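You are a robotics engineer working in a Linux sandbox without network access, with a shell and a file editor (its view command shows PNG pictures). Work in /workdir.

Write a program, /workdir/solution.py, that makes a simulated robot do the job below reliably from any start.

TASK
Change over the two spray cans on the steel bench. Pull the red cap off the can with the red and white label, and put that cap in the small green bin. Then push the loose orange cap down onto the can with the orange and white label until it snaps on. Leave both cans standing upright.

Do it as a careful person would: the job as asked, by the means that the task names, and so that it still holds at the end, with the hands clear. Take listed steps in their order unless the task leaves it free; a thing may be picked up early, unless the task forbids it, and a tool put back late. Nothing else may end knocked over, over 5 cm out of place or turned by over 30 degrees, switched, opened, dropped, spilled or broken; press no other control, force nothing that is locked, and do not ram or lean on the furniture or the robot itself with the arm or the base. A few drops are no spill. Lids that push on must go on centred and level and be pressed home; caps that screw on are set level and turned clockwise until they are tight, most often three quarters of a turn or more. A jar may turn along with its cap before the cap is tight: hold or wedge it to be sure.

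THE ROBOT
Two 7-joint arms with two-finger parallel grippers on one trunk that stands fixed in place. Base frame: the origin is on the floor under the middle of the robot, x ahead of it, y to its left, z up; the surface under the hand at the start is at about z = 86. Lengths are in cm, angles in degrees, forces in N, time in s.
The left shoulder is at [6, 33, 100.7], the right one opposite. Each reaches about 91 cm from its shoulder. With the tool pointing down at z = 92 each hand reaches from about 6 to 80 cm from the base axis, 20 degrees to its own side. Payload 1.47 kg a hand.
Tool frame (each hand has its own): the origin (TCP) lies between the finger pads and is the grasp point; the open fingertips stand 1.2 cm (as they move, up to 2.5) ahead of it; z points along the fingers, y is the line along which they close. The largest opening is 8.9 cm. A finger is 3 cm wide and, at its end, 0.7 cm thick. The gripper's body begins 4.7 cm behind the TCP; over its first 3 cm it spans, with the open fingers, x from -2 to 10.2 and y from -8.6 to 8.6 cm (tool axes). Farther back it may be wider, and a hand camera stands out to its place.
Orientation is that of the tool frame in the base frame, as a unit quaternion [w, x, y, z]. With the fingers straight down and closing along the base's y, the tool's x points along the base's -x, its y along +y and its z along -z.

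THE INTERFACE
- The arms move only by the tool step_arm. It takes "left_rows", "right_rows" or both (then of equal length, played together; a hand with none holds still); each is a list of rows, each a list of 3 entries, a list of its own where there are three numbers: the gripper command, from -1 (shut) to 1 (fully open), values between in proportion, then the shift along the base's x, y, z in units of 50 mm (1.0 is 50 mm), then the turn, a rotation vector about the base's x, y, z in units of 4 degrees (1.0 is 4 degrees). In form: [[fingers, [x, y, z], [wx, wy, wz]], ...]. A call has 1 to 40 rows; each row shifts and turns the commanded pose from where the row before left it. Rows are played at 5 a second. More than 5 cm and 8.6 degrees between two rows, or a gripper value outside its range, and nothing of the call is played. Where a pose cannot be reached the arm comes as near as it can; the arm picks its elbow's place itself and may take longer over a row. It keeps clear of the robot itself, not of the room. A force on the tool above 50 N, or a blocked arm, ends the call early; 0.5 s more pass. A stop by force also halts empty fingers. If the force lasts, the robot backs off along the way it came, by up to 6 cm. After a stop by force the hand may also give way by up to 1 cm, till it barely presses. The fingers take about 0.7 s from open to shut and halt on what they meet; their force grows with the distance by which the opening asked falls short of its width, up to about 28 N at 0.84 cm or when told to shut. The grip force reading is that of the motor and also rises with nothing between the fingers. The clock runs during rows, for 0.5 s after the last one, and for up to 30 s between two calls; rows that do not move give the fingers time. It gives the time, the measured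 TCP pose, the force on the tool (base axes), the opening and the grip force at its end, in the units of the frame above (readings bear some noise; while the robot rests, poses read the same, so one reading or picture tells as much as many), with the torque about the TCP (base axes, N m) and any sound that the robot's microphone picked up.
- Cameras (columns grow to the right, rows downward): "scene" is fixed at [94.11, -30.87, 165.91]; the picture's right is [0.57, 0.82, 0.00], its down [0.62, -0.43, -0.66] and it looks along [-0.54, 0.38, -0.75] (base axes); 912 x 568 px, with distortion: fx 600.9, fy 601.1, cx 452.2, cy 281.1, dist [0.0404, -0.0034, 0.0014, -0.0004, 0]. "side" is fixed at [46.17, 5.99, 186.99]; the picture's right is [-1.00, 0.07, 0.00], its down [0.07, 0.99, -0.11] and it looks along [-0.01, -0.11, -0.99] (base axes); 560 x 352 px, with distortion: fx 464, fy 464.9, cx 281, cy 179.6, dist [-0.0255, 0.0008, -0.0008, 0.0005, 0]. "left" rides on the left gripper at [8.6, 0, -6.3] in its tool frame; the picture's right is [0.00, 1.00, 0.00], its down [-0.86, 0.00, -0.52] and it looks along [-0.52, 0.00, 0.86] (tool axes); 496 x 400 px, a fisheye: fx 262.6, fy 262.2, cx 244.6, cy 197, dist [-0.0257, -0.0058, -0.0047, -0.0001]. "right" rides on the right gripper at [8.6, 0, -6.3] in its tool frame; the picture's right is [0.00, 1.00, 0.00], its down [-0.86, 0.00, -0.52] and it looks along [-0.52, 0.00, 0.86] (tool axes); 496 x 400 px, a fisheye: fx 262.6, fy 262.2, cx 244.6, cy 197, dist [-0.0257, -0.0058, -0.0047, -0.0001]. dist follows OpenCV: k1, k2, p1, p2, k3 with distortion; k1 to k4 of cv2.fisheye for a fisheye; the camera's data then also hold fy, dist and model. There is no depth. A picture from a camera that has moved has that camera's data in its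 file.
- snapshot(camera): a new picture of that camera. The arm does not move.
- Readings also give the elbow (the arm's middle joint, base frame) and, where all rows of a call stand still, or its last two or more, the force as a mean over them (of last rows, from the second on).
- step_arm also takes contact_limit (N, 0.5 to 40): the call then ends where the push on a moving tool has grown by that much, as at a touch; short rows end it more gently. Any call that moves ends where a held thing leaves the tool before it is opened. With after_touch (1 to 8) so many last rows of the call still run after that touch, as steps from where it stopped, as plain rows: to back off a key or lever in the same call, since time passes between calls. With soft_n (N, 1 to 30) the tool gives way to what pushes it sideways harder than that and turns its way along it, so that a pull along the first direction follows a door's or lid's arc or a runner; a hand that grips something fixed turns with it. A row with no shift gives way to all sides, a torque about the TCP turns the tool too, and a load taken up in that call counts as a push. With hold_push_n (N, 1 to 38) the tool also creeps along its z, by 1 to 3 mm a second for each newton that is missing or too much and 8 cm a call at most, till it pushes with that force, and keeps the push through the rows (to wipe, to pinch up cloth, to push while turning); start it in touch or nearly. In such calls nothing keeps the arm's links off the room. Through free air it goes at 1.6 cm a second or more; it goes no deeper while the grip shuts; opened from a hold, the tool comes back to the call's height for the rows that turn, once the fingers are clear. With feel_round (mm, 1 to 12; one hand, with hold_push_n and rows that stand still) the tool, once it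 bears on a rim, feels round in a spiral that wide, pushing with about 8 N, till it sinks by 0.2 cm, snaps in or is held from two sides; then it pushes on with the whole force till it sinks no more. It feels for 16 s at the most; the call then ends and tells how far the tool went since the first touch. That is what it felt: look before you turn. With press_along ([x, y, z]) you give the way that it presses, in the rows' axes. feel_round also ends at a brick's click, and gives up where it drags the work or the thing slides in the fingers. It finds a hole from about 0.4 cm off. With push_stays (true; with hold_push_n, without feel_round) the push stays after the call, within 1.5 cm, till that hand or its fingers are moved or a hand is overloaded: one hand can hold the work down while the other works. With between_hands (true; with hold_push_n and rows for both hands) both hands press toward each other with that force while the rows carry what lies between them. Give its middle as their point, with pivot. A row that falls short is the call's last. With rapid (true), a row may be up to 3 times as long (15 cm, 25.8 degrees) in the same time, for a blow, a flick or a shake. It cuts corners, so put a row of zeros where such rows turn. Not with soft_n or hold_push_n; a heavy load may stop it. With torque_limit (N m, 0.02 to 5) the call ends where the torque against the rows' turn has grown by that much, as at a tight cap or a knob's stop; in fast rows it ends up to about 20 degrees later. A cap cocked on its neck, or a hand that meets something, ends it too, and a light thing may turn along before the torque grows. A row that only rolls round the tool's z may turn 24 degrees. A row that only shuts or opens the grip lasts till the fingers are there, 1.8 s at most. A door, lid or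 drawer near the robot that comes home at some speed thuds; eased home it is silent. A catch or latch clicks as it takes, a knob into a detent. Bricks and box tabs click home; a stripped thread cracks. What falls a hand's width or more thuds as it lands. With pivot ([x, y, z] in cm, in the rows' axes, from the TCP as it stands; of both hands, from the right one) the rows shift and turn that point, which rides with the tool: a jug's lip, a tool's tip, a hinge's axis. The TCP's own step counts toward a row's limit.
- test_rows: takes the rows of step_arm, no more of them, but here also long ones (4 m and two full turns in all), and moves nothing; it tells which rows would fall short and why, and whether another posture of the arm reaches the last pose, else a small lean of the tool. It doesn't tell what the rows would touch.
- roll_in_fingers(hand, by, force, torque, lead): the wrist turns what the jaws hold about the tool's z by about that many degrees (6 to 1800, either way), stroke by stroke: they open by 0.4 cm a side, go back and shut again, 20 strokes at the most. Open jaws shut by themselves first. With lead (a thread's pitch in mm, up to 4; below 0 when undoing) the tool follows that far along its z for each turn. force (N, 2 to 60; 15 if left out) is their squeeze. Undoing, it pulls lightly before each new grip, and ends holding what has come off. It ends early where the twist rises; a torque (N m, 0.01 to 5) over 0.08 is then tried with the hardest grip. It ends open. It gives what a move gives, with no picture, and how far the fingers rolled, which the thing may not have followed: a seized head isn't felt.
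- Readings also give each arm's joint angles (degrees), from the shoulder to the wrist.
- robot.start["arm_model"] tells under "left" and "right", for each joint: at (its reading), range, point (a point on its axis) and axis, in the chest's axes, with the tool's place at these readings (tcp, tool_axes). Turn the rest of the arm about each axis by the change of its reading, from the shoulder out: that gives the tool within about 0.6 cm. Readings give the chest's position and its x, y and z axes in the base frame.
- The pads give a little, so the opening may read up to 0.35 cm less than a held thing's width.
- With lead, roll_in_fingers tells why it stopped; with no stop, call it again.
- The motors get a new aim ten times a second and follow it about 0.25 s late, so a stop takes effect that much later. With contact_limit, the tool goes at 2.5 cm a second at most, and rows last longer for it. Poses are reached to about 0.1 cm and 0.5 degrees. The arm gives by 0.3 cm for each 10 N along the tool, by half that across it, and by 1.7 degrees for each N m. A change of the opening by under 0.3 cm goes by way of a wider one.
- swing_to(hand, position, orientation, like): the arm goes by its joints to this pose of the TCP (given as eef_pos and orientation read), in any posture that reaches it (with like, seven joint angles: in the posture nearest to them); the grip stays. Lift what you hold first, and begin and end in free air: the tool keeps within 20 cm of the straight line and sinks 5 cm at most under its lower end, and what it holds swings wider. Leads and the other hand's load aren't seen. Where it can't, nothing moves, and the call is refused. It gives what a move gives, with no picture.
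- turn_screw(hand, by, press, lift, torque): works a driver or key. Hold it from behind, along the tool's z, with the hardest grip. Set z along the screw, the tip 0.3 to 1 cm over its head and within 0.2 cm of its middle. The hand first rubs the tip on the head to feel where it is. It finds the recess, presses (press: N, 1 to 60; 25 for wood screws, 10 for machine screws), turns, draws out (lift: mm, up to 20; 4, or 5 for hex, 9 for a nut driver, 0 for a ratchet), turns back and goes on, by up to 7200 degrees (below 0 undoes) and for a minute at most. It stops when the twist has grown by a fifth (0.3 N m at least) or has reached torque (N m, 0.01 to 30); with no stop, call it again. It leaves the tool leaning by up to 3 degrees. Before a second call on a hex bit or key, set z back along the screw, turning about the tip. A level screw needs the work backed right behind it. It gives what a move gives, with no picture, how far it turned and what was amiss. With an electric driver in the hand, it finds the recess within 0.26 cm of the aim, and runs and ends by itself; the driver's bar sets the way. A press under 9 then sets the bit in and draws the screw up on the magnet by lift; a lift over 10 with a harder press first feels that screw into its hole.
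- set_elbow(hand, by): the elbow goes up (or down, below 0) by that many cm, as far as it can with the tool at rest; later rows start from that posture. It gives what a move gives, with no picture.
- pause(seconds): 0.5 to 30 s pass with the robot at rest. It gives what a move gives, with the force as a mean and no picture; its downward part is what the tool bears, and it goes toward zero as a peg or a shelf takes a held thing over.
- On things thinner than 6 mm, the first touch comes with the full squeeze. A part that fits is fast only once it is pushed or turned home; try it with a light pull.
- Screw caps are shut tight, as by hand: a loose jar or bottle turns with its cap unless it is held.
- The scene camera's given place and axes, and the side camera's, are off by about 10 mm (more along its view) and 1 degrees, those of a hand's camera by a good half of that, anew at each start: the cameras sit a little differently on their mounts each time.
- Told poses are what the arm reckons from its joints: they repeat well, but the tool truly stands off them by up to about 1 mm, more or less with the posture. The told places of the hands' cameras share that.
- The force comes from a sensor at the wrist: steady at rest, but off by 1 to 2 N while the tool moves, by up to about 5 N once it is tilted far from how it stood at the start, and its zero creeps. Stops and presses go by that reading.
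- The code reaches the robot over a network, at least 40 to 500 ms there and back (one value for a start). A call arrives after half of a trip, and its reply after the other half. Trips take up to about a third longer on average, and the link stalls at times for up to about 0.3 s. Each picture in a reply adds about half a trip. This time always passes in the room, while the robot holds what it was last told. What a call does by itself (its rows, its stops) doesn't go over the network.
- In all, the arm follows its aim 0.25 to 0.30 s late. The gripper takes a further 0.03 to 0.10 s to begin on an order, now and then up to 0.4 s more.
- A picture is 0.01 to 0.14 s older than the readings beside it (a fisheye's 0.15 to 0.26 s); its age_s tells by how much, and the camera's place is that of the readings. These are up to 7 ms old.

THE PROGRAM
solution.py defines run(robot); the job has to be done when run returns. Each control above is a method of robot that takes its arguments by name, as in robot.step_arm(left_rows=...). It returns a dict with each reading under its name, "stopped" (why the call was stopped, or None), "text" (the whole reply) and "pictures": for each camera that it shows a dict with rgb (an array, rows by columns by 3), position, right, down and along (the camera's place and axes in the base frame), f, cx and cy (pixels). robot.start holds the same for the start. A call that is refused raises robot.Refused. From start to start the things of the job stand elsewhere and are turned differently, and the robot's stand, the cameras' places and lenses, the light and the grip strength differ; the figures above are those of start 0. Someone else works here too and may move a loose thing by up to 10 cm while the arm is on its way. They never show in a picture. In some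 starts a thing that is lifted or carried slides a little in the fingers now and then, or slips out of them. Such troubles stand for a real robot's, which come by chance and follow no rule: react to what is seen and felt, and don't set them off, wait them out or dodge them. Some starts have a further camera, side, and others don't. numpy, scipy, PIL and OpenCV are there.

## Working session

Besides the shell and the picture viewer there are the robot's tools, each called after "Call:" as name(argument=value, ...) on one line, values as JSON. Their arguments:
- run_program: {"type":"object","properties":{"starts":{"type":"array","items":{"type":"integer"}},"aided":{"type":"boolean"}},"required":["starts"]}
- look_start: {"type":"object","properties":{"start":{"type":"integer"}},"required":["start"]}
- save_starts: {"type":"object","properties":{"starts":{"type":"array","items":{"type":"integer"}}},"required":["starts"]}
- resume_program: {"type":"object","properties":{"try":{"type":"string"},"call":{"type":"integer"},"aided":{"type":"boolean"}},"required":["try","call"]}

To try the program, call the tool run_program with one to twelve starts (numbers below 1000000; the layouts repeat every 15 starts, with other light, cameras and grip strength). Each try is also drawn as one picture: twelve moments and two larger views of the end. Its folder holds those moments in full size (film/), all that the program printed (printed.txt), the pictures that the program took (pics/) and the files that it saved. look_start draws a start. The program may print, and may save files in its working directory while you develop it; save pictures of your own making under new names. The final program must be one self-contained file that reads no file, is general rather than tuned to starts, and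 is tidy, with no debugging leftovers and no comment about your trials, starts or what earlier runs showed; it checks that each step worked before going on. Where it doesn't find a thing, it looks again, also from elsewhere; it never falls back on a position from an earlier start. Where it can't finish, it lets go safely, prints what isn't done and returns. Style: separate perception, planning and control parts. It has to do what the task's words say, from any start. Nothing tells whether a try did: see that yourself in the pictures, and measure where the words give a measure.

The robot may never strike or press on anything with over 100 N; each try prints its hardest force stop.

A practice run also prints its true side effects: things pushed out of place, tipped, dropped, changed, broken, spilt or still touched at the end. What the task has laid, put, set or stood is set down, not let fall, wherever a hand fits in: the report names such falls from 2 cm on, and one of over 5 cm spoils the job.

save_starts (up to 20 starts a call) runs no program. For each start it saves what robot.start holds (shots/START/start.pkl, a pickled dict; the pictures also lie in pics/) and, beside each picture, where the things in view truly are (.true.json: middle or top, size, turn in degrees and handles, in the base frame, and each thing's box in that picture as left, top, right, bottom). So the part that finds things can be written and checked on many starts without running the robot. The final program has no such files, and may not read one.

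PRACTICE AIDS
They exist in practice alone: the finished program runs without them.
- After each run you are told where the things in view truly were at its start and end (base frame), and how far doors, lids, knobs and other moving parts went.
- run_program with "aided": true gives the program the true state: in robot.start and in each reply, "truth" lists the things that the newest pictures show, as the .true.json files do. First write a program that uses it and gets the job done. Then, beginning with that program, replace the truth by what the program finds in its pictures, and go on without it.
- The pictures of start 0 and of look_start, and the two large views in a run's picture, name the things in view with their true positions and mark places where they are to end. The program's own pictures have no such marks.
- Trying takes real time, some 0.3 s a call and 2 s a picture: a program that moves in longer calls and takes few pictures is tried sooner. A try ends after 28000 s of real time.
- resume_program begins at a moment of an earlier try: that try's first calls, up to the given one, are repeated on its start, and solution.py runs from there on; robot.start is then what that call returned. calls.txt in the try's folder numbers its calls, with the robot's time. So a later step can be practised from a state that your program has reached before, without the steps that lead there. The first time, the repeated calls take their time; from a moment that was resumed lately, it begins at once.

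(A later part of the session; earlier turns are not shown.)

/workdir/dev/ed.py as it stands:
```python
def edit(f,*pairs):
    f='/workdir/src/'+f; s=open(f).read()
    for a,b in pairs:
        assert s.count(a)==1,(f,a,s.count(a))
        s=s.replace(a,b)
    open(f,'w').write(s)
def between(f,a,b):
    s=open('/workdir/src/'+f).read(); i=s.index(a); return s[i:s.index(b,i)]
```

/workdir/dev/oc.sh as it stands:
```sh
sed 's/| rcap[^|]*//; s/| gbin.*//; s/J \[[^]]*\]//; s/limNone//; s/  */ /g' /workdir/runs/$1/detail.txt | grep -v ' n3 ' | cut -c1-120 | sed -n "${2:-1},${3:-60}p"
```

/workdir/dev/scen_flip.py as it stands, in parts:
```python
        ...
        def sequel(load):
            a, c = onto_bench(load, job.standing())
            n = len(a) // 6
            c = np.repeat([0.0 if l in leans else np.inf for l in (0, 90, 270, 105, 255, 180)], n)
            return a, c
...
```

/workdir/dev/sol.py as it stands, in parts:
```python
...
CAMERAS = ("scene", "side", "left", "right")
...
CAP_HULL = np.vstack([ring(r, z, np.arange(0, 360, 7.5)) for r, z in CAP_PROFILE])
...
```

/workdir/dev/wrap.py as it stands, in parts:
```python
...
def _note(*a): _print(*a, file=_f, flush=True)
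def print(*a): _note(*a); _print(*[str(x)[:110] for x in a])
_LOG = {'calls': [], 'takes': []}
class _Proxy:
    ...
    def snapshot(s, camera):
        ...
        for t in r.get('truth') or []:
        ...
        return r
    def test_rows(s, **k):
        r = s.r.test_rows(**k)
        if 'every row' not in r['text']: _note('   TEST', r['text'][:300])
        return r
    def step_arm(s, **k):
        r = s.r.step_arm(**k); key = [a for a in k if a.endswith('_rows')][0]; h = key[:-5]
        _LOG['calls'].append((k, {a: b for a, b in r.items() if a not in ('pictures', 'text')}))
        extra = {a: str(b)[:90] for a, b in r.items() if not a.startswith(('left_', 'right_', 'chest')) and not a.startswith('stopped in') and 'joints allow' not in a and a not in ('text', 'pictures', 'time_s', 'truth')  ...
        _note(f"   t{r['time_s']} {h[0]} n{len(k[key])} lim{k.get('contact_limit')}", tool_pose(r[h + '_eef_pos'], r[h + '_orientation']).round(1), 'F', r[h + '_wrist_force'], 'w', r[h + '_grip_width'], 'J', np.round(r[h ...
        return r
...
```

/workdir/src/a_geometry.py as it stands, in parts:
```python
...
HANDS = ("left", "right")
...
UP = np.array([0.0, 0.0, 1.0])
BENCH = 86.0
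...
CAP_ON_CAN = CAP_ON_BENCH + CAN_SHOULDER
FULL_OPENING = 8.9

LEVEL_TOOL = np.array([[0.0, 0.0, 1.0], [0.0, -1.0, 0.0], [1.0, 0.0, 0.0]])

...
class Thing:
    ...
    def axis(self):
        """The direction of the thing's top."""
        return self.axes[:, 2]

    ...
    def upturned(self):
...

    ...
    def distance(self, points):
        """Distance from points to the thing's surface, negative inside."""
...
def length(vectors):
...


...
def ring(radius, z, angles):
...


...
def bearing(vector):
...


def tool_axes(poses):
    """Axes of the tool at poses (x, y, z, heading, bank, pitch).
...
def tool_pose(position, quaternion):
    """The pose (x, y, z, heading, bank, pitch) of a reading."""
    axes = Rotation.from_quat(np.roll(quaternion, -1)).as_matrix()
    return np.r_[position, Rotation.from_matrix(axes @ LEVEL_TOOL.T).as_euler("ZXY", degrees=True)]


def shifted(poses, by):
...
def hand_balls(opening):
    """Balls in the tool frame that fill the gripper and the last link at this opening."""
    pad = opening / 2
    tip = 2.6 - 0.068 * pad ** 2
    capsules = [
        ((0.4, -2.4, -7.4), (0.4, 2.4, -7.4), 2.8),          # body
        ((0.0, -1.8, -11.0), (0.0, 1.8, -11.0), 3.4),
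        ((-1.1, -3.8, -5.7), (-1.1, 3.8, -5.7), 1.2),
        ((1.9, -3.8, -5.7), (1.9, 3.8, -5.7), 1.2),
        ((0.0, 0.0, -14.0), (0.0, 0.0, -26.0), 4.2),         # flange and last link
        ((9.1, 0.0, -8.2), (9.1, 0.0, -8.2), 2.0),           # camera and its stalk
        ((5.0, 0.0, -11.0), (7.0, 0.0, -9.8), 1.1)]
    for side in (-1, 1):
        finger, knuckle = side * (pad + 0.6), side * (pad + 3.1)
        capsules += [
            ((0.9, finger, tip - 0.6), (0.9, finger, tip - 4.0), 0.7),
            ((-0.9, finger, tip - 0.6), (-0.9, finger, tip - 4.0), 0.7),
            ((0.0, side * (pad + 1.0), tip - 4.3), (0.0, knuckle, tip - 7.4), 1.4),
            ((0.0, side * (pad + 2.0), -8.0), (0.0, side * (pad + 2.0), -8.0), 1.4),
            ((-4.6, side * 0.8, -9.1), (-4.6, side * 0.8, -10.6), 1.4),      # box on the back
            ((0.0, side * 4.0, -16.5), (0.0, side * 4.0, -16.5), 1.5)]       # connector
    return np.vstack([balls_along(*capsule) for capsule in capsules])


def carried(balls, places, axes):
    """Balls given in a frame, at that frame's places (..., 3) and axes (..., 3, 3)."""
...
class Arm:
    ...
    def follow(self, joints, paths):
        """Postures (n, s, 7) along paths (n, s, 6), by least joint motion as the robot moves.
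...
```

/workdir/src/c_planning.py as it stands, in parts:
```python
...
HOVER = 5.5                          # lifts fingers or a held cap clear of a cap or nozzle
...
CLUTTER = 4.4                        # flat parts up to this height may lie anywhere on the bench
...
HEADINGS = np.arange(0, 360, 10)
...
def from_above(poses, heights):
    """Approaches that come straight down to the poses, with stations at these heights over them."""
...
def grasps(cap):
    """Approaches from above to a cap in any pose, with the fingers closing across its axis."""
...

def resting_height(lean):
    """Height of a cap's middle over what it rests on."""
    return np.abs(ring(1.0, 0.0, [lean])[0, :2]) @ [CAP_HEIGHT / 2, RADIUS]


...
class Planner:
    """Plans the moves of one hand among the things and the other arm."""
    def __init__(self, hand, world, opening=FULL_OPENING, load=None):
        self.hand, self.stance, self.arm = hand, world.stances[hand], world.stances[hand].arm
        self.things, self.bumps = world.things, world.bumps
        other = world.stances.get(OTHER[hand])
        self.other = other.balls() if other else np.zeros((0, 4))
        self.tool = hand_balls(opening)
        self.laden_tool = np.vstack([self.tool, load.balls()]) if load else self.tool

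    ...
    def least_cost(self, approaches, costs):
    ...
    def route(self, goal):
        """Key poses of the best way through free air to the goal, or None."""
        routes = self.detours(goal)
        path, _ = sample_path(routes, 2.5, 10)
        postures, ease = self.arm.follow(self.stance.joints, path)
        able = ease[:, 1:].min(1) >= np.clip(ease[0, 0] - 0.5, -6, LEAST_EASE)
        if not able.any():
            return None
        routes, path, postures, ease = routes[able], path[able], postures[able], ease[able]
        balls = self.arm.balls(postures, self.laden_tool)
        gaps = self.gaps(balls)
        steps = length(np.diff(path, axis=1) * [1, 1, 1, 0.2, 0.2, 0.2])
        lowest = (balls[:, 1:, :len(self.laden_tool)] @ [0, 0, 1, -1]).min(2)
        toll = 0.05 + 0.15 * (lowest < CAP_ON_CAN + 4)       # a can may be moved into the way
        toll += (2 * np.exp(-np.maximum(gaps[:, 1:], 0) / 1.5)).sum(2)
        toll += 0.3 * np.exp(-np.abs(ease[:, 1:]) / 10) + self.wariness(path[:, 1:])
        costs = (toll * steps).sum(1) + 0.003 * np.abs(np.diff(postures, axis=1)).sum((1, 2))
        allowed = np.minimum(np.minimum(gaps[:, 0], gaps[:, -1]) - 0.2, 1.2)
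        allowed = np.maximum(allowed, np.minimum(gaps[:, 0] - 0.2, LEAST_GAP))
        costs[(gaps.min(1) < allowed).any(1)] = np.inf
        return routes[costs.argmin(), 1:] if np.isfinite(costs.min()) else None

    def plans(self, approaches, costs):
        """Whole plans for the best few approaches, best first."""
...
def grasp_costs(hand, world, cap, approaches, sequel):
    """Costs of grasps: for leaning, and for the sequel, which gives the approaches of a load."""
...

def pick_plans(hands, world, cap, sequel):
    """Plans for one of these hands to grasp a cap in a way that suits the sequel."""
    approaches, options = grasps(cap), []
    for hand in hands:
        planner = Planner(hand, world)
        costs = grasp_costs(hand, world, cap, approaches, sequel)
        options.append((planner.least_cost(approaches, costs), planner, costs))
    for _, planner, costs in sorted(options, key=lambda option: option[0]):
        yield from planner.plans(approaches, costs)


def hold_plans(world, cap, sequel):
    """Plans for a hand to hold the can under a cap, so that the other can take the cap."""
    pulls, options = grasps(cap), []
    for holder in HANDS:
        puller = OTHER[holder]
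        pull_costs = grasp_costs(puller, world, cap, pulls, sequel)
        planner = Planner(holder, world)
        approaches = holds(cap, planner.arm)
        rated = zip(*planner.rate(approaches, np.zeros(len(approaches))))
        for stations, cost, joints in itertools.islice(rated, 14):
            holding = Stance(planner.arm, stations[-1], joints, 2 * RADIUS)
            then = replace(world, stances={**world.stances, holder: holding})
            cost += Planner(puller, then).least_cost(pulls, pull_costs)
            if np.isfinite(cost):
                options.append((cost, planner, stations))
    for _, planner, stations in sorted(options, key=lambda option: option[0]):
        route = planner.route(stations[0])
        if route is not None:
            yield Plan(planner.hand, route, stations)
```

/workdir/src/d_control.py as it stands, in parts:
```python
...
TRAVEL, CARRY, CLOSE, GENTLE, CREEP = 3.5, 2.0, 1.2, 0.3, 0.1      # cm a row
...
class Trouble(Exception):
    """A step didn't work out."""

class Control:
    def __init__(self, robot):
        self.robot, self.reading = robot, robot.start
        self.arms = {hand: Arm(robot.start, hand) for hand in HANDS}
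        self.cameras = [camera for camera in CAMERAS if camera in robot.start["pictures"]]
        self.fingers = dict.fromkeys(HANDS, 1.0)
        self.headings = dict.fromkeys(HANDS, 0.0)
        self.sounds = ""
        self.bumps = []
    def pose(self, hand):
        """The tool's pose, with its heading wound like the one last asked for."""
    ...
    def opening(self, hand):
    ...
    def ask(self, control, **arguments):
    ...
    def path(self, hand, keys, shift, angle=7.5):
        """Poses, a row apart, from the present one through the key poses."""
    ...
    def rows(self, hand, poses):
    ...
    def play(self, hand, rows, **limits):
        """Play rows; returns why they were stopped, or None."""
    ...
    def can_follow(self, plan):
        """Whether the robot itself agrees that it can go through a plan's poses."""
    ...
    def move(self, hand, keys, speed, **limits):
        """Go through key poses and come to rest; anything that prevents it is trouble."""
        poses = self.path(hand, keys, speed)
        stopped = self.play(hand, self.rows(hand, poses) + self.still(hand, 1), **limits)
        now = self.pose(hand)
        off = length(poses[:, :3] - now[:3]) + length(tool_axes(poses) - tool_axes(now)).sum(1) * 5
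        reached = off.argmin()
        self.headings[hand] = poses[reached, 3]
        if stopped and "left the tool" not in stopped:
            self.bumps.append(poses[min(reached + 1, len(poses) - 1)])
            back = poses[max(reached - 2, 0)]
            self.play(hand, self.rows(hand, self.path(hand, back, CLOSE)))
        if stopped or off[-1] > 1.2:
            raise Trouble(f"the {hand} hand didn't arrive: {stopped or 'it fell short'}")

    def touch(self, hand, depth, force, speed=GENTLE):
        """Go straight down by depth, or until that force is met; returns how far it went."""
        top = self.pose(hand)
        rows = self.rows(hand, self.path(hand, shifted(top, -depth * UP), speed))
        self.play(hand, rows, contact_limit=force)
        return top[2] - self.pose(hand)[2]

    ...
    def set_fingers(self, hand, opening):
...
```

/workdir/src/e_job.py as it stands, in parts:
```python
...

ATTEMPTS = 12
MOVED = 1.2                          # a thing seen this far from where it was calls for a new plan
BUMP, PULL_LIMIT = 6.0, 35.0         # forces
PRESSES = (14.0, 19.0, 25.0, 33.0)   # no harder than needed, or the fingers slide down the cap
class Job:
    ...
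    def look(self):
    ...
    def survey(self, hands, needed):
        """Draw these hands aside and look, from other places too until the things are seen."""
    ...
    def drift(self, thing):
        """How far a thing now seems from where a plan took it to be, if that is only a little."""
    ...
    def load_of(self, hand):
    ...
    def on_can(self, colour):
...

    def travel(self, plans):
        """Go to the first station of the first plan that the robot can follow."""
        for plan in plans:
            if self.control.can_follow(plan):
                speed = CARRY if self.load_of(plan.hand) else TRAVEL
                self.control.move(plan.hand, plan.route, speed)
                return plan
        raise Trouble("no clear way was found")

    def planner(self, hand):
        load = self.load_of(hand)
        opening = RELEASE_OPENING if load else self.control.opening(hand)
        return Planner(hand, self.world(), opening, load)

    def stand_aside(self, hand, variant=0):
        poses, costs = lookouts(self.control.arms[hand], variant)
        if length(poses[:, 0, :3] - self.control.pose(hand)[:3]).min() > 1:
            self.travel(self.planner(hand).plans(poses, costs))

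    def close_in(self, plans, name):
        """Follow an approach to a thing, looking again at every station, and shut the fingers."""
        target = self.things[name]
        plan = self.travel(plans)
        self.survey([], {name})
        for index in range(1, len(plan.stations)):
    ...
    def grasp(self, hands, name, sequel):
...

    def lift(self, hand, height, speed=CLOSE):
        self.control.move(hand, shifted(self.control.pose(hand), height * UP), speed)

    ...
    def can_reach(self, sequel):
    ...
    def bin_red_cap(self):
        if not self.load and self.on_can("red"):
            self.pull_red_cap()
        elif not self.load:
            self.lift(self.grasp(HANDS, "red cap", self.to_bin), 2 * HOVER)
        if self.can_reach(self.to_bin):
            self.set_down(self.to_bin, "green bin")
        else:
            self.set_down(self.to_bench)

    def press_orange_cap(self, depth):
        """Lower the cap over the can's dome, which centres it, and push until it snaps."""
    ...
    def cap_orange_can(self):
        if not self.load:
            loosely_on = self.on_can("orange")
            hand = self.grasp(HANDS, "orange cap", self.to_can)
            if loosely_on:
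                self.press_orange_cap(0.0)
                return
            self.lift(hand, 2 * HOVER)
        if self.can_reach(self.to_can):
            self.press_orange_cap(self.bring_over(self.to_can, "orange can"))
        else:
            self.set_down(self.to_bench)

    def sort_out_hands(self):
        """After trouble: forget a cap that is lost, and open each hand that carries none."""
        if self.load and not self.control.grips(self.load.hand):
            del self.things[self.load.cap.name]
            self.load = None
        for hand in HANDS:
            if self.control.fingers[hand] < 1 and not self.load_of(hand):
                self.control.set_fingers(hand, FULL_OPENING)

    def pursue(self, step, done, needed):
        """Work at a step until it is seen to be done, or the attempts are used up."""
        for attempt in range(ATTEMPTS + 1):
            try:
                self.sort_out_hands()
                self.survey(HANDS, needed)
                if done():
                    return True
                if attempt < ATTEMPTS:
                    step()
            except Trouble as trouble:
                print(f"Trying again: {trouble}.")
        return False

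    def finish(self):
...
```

```bash
cd /workdir && python3 - <<'EOF'
import sys; sys.path.insert(0,'dev')
from ed import *
edit('a_geometry.py',
('''    return np.r_[position, Rotation.from_matrix(axes @ LEVEL_TOOL.T).as_euler("ZXY", degrees=True)]
''','''    heading, bank, pitch = Rotation.from_matrix(axes @ LEVEL_TOOL.T).as_euler("ZXY", degrees=True)
    return np.r_[position, heading, bank, (pitch + 90) % 360 - 90]
'''),
('''FULL_OPENING = 8.9
''','''FULL_OPENING = 8.9
FINGERTIP = 2.6                      # how far the shut fingers stand ahead of the TCP
'''),
('tip = 2.6 - 0.068','tip = FINGERTIP - 0.068'))
edit('c_planning.py',
('''def resting_height(lean):''','''def drags(cap, things, area):
    """Approaches of the shut fingers that slide a cap toward free room, and their costs.

    The fingertips bear on the cap, or reach into it if it is upturned. A lying cap is slid endwise.
    """
    asides = (0, 20, -20, 180, 160, -160) if abs(cap.axis[2]) < 0.7 else range(0, 360, 20)
    ways = np.vstack([ring(far, 0.0, bearing(cap.axis) + np.array(asides)) for far in (5, 9, 13)])
    hull = CAP_HULL[::3] @ cap.axes.T + cap.place
    swept = hull + (ways[:, None] * np.linspace(0, 1, 14)[:, None])[:, :, None]
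    gaps = np.min([thing.distance(swept).min(2) for thing in things], 0)
    ends = (cap.place + ways)[:, :2]
    costs = (np.maximum(7 - gaps[:, -1], 0) + 0.1 * length(ways) + 0.1 * ways[:, 0]
             + 0.5 * length(ends - np.clip(ends, area[0][:2], area[1][:2])))
    costs[gaps.min(1) < min(gaps[0, 0], 0.3) - 0.3] = np.inf
    best = np.argsort(costs)[:5]
    top = resting_height(np.degrees(np.arccos(np.clip(cap.axis[2], -1, 1))))
    tip = cap.place + (-0.8 * top if cap.axis[2] < -0.7 else top) * UP
    poses = np.array([[*tip, heading, bank, pitch] for heading in HEADINGS[::2]
                      for bank in (0, 15, -15) for pitch in (90, 75, 60, 45, 105, 120)])
    ahead = tool_axes(poses)[..., 2]
    poses = shifted(poses, -FINGERTIP * ahead + 1.5 * length(ahead[:, :2])[:, None] * UP)
    down = from_above(poses, [cap.place[2] + top + 3 - tip[2]])
    approaches = [np.hstack([down, shifted(down[:, ::-1], way)]) for way in ways[best]]
    return np.vstack(approaches), (2 * costs[best, None] + 10 * (1 + ahead[:, 2])).ravel()


def resting_height(lean):'''),
('''        self.tool = hand_balls(opening)
''','''        self.tool, self.laden = hand_balls(opening), load is not None
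'''),
('''        toll = 0.05 + 0.15 * (lowest < CAP_ON_CAN + 4)       # a can may be moved into the way
''','''        toll = 0.05 + 1.0 * (lowest < BENCH + CLUTTER)
        if not self.laden:           # a can may be moved into the way
            toll += 0.15 * (lowest < CAP_ON_CAN + 4)
'''),
(between('c_planning.py','def pick_plans(','def hold_plans('),
'''def best_hand_first(planners, approaches, costs):
    """The plans of several hands, each with its own costs for the approaches."""
    options = sorted(zip(planners, costs), key=lambda pair: pair[0].least_cost(approaches, pair[1]))
    for planner, own_costs in options:
        yield from planner.plans(approaches, own_costs)


def pick_plans(hands, world, cap, sequel):
    """Plans for one of these hands to grasp a cap in a way that suits the sequel."""
    approaches = grasps(cap)
    costs = [grasp_costs(hand, world, cap, approaches, sequel) for hand in hands]
    return best_hand_first([Planner(hand, world) for hand in hands], approaches, costs)


def drag_plans(world, cap):
    """Plans for either hand to slide a cap out of a tight place."""
    world = replace(world, things=[thing for thing in world.things if thing is not cap])
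    approaches, costs = drags(cap, world.things, world.area)
    return best_hand_first([Planner(hand, world, 0.0) for hand in HANDS], approaches, [costs, costs])


'''))
edit('d_control.py',
(between('d_control.py','        if stopped and "left the tool" not in stopped:','    def touch('),
'''        if not stopped and off[-1] < 1.2:
            return
        if "left the tool" not in (stopped or ""):       # back off, and shun that pose from now on
            self.bumps.append(poses[min(reached + 1, len(poses) - 1)])
            back = poses[:max(reached, 1)][::-1][:2 if stopped else 5]
            self.play(hand, self.rows(hand, self.path(hand, back, CLOSE)))
        raise Trouble(f"the {hand} hand didn't arrive: {stopped or 'it fell short'}")

    def raise_elbow(self, hand):
        self.reading = self.ask(self.robot.set_elbow, hand=hand, by=15)

'''),
('''class Control:''','''class NoWay(Trouble):
    """No plan was found that the arm can follow."""


class Control:'''))
edit('e_job.py',
(between('e_job.py','    def travel(','    def planner('),
'''    def choose(self, plans):
        """The first plan that the robot can follow."""
        for plan in plans:
            if self.control.can_follow(plan):
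                return plan
        raise NoWay("no clear way was found")

    def travel(self, plans):
        """Choose a plan and go to its first station."""
        plan = self.choose(plans)
        self.control.move(plan.hand, plan.route, CARRY if self.load_of(plan.hand) else TRAVEL)
        return plan

'''),
('''            self.travel(self.planner(hand).plans(poses, costs))
''','''            self.travel(self.planner(hand).plans(poses, costs))
        self.open_if_empty(hand)

    def open_if_empty(self, hand):
        if self.control.fingers[hand] < 1 and not self.load_of(hand):
            self.control.set_fingers(hand, FULL_OPENING)
'''),
('''    def lift(self, hand''','''    def pick_up(self, name, sequel):
        """Take a loose cap from where it lies. One that is hemmed in is first slid into the open."""
        try:
            self.lift(self.grasp(HANDS, name, sequel), 1.5 * HOVER)
        except NoWay as no_way:
            self.draw_out(name)
            raise Trouble(f"the {name} had to be slid free") from no_way

    def draw_out(self, name):
        cap = self.things[name]
        plan = self.choose(drag_plans(self.world(), cap))
        hand, (hover, start, end, _) = plan.hand, plan.stations
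        self.control.set_fingers(hand, 0)
        self.control.move(hand, plan.route, TRAVEL)
        self.look()
        self.drift(cap)
        sunk = self.control.touch(hand, hover[2] - start[2] + 1.0, 3.0)
        way = shifted([self.control.pose(hand)] * 2, np.outer((0, 1), (end - start)[:3]) - 0.2 * UP)
        self.control.move(hand, way, GENTLE, contact_limit=DRAG_LIMIT)
        self.lift(hand, sunk, GENTLE)

    def lift(self, hand'''),
('BUMP, PULL_LIMIT = 6.0, 35.0         # forces','BUMP, DRAG_LIMIT, PULL_LIMIT = 6.0, 15.0, 35.0           # forces'),
('''            self.lift(self.grasp(HANDS, "red cap", self.to_bin), 2 * HOVER)
''','''            self.pick_up("red cap", self.to_bin)
'''),
(between('e_job.py','        if not self.load:\n            loosely_on','        if self.can_reach(self.to_can)'),
'''        if not self.load and self.on_can("orange"):
            self.grasp(HANDS, "orange cap", self.to_can)
            self.press_orange_cap(0.0)
            return
        if not self.load:
            self.pick_up("orange cap", self.to_can)
'''),
('''        """After trouble: forget a cap that is lost, and open each hand that carries none."""''',
 '''        """After trouble: forget a cap that is lost, and let go of all but a cap that is carried."""'''),
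('''        for hand in HANDS:
            if self.control.fingers[hand] < 1 and not self.load_of(hand):
                self.control.set_fingers(hand, FULL_OPENING)
''','''        for hand in HANDS:
            if self.control.opening(hand) > 1:
                self.open_if_empty(hand)
'''),
('''        for attempt in range(ATTEMPTS + 1):
            try:
                self.sort_out_hands()
''','''        cramped = False
        for attempt in range(ATTEMPTS + 1):
            try:
                for hand in HANDS if cramped else ():
                    self.control.raise_elbow(hand)
                cramped = False
                self.sort_out_hands()
'''),
('''                print(f"Trying again: {trouble}.")
''','''                print(f"Trying again: {trouble}.")
                cramped = isinstance(trouble, NoWay)
'''),
('ATTEMPTS = 12','ATTEMPTS = 16'))
s=open('dev/wrap.py').read()
s=s.replace("    def step_arm(s, **k):","""    def set_elbow(s, **k):
        r = s.r.set_elbow(**k); h = k['hand']; _LOG['calls'].append((k, {a: b for a, b in r.items() if a not in ('pictures', 'text')}))
        _note('   ELBOW', h, r[h + '_elbow'], np.round(r[h + '_joint angles']).astype(int), r['stopped']); return r
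    def step_arm(s, **k):""").replace("_print(*[str(x)[:110] for x in a])","_print(*[str(x).replace('Trying again: ','').replace('hand didn\\'t arrive: stopped in row ','')[:58] for x in a])")
open('dev/wrap.py','w').write(s)
s=open('dev/fake.py').read().replace("    def test_rows(","    def set_elbow(s,**k): return s.r\n    def test_rows(")
open('dev/fake.py','w').write(s)
EOF
cat > dev/scen_drag.py <<'EOF'


def run(robot):
    robot.start["pictures"] = {c: robot.snapshot(camera=c)["pictures"][c] for c in CAMERAS}
    job = Job(robot)
    job.first_places["orange cap"] = np.array([40.0, 0, 88])
    job.survey(HANDS, {"orange cap"})
    if abs(job.things["orange cap"].axis[2]) > 0.9:
        job.draw_out("orange cap")
        job.survey(HANDS, {"orange cap"})
        return
    global ATTEMPTS
    ATTEMPTS = 5
    job.pursue(job.cap_orange_can, job.orange_done, {"orange cap", "orange can"})
EOF
bash dev/build.sh dev/scen_drag.py dev/wrap.py; tail -2 runs/014_start8/calls.txt; grep -n -A1 'SCENE drop' runs/014_start4/detail.txt | head -2 | cut -c1-60; grep -n step_arm runs/014_start4/calls.txt | sed -n 12,18p
```

```text
1686 solution.py
94 120.2 s snapshot
95 120.4 s snapshot
21:Trying again: SCENE drop.
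22-   t53.1 r n15 limNone [ 48.  -37.  115.9  54.8  -0.1  44
40:40 47.6 s step_arm
41:41 49.1 s step_arm
43:43 53.1 s step_arm
49:49 63.3 s step_arm
54:54 67.5 s step_arm
59:59 71.6 s step_arm
64:64 74.5 s step_arm
```

Call:
resume_program(try="014_start8", call=50)

```text
start 8: the program ran to its end; ended at 243 s after 162 calls; force stops 0; side effects: degreaser/cap is still touched; picture: runs/015_start8/film.png
truly, at the start (base frame, cm): penetrating oil can middle [51.7, 2.0, 94.1], turned -122.0 degrees; lid middle [51.7, 2.0, 101.3], turned -122.0 degrees; small green bin middle [68.1, 0.0, 89.0], turned -3.0 degrees; brake cleaner can middle [51.7, -15.7, 94.1], turned 101.0 degrees; lid middle [37.0, -5.0, 88.3], turned -90.0 degrees
truly, at the end (base frame, cm): penetrating oil can middle [51.7, 2.0, 94.1], turned -122.0 degrees; lid middle [51.7, 2.0, 101.3], turned -122.0 degrees; small green bin middle [68.2, 0.0, 89.0], turned -3.0 degrees; brake cleaner can middle [51.7, -15.7, 94.1], turned 101.0 degrees; lid middle [51.5, -15.7, 106.5], turned -23.0 degrees; steel cross member middle [60.0, -41.5, 87.9], turned -88.0 degrees; steel cross member middle [67.0, 26.0, 87.9], turned -2.0 degrees
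truly, parts that move: part sensor plunger slides from 0 (shut) to 6 (open) mm: -0 at the start, -0 to -0 on the way, -0 at the end; red jig clamp arm turns from -3 (shut) to 91 (open) degrees: 88 at the start, 88 to 88 on the way, 88 at the end
the orange cap had to be slid free.
the orange cap had to be slid free.
the orange cap didn't go over the can.
the orange cap didn't go over the can.
```

Call:
resume_program(try="014_start10", call=50)

```text
start 10: the program ran to its end; ended at 165 s after 75 calls; force stops 0; side effects: none; picture: runs/016_start10/film.png
truly, at the start (base frame, cm): penetrating oil can middle [68.9, 10.9, 94.1], turned -145.0 degrees; lid middle [68.9, 10.9, 101.3], turned -145.0 degrees; small green bin middle [91.3, 4.7, 89.0], turned 173.0 degrees; brake cleaner can middle [68.6, -10.2, 94.1], turned -13.0 degrees; lid middle [42.0, 0.0, 88.3], turned -90.0 degrees
truly, at the end (base frame, cm): penetrating oil can middle [68.9, 10.9, 94.1], turned -145.0 degrees; lid middle [68.9, 10.9, 101.3], turned -145.0 degrees; small green bin middle [91.3, 4.7, 89.0], turned 173.0 degrees; brake cleaner can middle [68.6, -10.2, 94.1], turned -13.0 degrees; steel cross member middle [65.0, -36.5, 87.9], turned -89.0 degrees; lid middle [68.6, -10.2, 101.3], turned 68.0 degrees; part sensor plunger middle [74.2, -60.0, 90.5], slid to -0.0 (shut 0.0, open 0.6); red jig clamp arm middle [81.1, -64.5, 99.4], turned to 88.0 degrees (shut -3.0, open 91.0); steel cross member middle [86.1, 31.0, 87.9], turned -2.0 degrees; steel cross member middle [87.0, -37.0, 87.9], turned -92.0 degrees
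truly, parts that move: part sensor plunger slides from 0 (shut) to 6 (open) mm: -0 at the start, -0 to -0 on the way, -0 at the end; red jig clamp arm turns from -3 (shut) to 91 (open) degrees: 88 at the start, 88 to 88 on the way, 88 at the end
the orange cap had to be slid free.
```

```bash
cd /workdir; bash dev/oc.sh 015_start8 1 50 | cut -c1-105; echo; bash dev/oc.sh 016_start10 2 12 | cut -c1-105
```

```text
 LOOK0 1.6s | ocap [57.4 -4.8 89.5] ax[-0.95 -0.28 -0.14] 
 LOOK1 0.3s | ocap [57.4 -4.9 89.5] ax[-0.95 -0.28 -0.15] 
 LOOK2 0.3s | ocap [57.4 -4.9 89.6] ax[-0.95 -0.27 -0.15] 
 t74.1 r n15 [57.9 -5.4 99.1 39.9 14.8 90.1] F [0.0, 0.2, 0.4] w 0.0 
 LOOK3 0.2s | ocap [57.1 -5.3 89.4] ax[-0.95 -0.27 -0.16] 
 t78.5 r n14 lim3.0 [58. -5.4 95.4 39.7 14.8 90. ] F [0.7, 0.2, 1.1] w 0.0 {'stopped': 'stopped in row 14
 t83.0 r n19 lim15.0 [53.3 -6.6 96. 40.1 14.7 89.1] F [-1.2, 0.0, 11.3] w 0.0 
 t86.4 r n14 [53.1 -6.8 98.8 39.8 14.8 90. ] F [0.1, 0.2, 0.2] w 0.0 
Trying again: the orange cap had to be slid free.
 t90.4 r n15 [ 54. -37. 116. 55.1 0. 45. ] F [0.3, 0.4, 0.1] w 0.0 
 LOOK4 0.4s | ocap [50.1 -6.6 88.3] 
 t104.5 l n27 [ 48.7 -6.4 96.6 -160.2 14.9 120.1] F [-0.2, -0.5, -0.2] w 0.0 
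 LOOK5 0.4s | ocap [50.4 -6.6 88.3] 
 t109.1 l n14 lim3.0 [ 48.7 -6.5 92.5 -160.2 14.9 120.1] F [-0.2, -0.3, 0.0] w 0.0 
 t116.2 l n32 lim15.0 [ 39.8 -6.8 92.4 -160.2 15. 120.1] F [-0.3, -0.2, 0.0] w 0.0 
 t119.9 l n15 [ 39.7 -6.8 96.4 -160.2 15. 120.1] F [-0.1, -0.4, 0.2] w 0.0 
Trying again: the orange cap had to be slid free.
 t125.9 l n25 [ 53.9 37. 116. -55. -0.1 44.9] F [-0.3, -0.7, -0.3] w 0.0 
 LOOK6 0.2s | ocap [49.1 -6.7 88.3] 
 t137.0 l n28 [ 48.1 -6.7 100.9 11.9 -0. 38. ] F [-0.3, -0.6, -0.5] w 8.89 
 LOOK7 0.2s | ocap [49.2 -6.6 88.3] 
 t140.8 l n6 lim6.0 [48.1 -6.9 95.6 11.9 -0. 38. ] F [-0.5, -0.5, -0.1] w 8.89 
 LOOK8 0.2s | ocap [49.2 -6.6 88.3] 
 t144.8 l n6 lim6.0 [48.1 -6.8 89.9 11.9 -0. 38. ] F [-0.3, -0.3, -0.5] w 8.89 
 LOOK9 0.4s | ocap [49.2 -6.5 88.3] 
 t149.7 l n8 [48.1 -6.8 98.2 11.9 -0. 38. ] F [-0.5, -0.5, -0.3] w 6.6 
 LOOK10 0.2s | ocap [49.2 -6.5 96.9] ax[ 0.04 -0.02 1. ] 
 t156.2 l n15 [ 50.5 -16. 108.1 10.4 0.2 36. ] F [-0.5, -0.4, -0.9] w 6.6 
 LOOK11 0.2s | ocap [ 51.7 -15.8 106.8] ax[ 0.01 -0.01 1. ] 
 t159.3 l n2 [ 50.5 -15.8 108.1 9.7 -0.2 35.7] F [-0.6, -1.0, -0.5] w 6.6 
 t163.2 l n22 lim6.0 [ 50.5 -15.9 106. 9.6 -0.4 35.5] F [-0.5, -0.5, 0.4] w 6.6 {'stopped': 'stopped in r
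 LOOK12 0.2s | ocap [ 51.7 -15.7 104.8] ax[0. 0.04 1. ] 
Trying again: the orange cap didn't go over the can.
 LOOK13 0.2s | ocap [ 51.7 -15.6 106.3] ax[ 0.01 0. -1. ] 
 LOOK14 0.2s | ocap [ 51.7 -15.6 106.3] ax[ 0.01 0.01 -1. ] 
 t176.8 l n31 [ 39.2 -1.1 96.9 -120.1 -0.1 110.9] F [-0.3, 0.0, -0.2] w 6.6 
 LOOK15 0.2s | ocap [39.9 0.1 95.3] ax[ 0.49 0.84 -0.25] 
 t180.0 l n2 [ 39.4 -1.2 96.9 -120. -0. 111.4] F [-0.5, 0.0, 0.0] w 6.6 
 t184.9 l n20 lim4.0 [ 39.3 -1.1 91.2 -120. -0. 111.4] F [-0.6, 0.2, 0.6] w 6.6 {'stopped': 'stopped in r
 t189.3 l n6 [ 39.3 -1.1 97. -120.1 0.1 111.4] F [-0.6, -0.3, 0.0] w 7.67 
 t197.2 l n23 [ 54. 42.9 122. -85. -0.2 44.8] F [-0.5, -0.6, -0.6] w 8.89 
 LOOK16 0.3s | ocap [39.6 -1.7 89.2] ax[-0.5 -0.86 0.03] 
 t207.0 r n17 [ 39.6 -1.8 100.1 60.1 -0.1 90.1] F [0.3, 0.2, 0.8] w 8.89 
 LOOK17 0.2s | ocap [39.5 -2. 88.9] ax[-0.49 -0.86 -0.09] 
 t211.0 r n6 lim6.0 [39.5 -2. 94.4 59.6 0.4 90. ] F [0.1, -0.1, 0.7] w 8.89 
 LOOK18 0.2s | ocap [39.5 -2.1 88.9] ax[-0.5 -0.86 -0.1 ] 
 t214.8 r n6 lim6.0 [39.5 -2.1 88.9 60.1 -0.1 90.2] F [0.0, -0.1, 0.7] w 8.89 
 LOOK19 0.2s | ocap [39.5 -2.1 88.9] ax[-0.49 -0.87 -0.05] 
 t219.5 r n8 [39.5 -2.2 97.2 60.1 -0.1 90.1] F [0.0, 0.1, 0.3] w 6.47 
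 LOOK20 0.2s | ocap [39.6 -2.3 97.3] ax[-0.5 -0.87 -0.03] 

 LOOK1 0.3s | ocap [64. -4.1 89.1] ax[-0.81 -0.58 -0.01] 
 LOOK2 0.3s | ocap [64. -4.1 89.1] ax[-0.81 -0.58 -0.01] 
 t82.5 r n17 [ 63.3 -4.2 98.3 100. -15.2 89.9] F [0.2, -0.3, 0.1] w 0.0 
 LOOK3 0.3s | ocap [64.3 -4.6 89.3] ax[-0.82 -0.58 0.01] 
 t87.1 r n14 lim3.0 [ 63.4 -4.2 94.9 100. -15.2 89.9] F [0.1, 0.2, 1.2] w 0.0 {'stopped': 'stopped in row
 t95.8 r n40 lim15.0 [ 52.4 -7.3 94.6 100. -15.2 89.9] F [-0.1, -0.1, 0.4] w 0.0 
 t97.8 r n6 lim15.0 [ 51.1 -7.7 94.7 100. -15.2 89.9] F [-0.1, -0.1, 0.3] w 0.0 
 t101.1 r n13 [ 51. -7.7 98.1 100. -15.2 89.9] F [0.0, -0.1, 0.5] w 0.0 
Trying again: the orange cap had to be slid free.
 t105.3 r n15 [ 54. -37.1 116. 54.8 -0.2 45.2] F [-0.1, -0.2, 0.4] w 0.0 
 LOOK4 0.5s | ocap [60.1 -6.5 88.3] 
```

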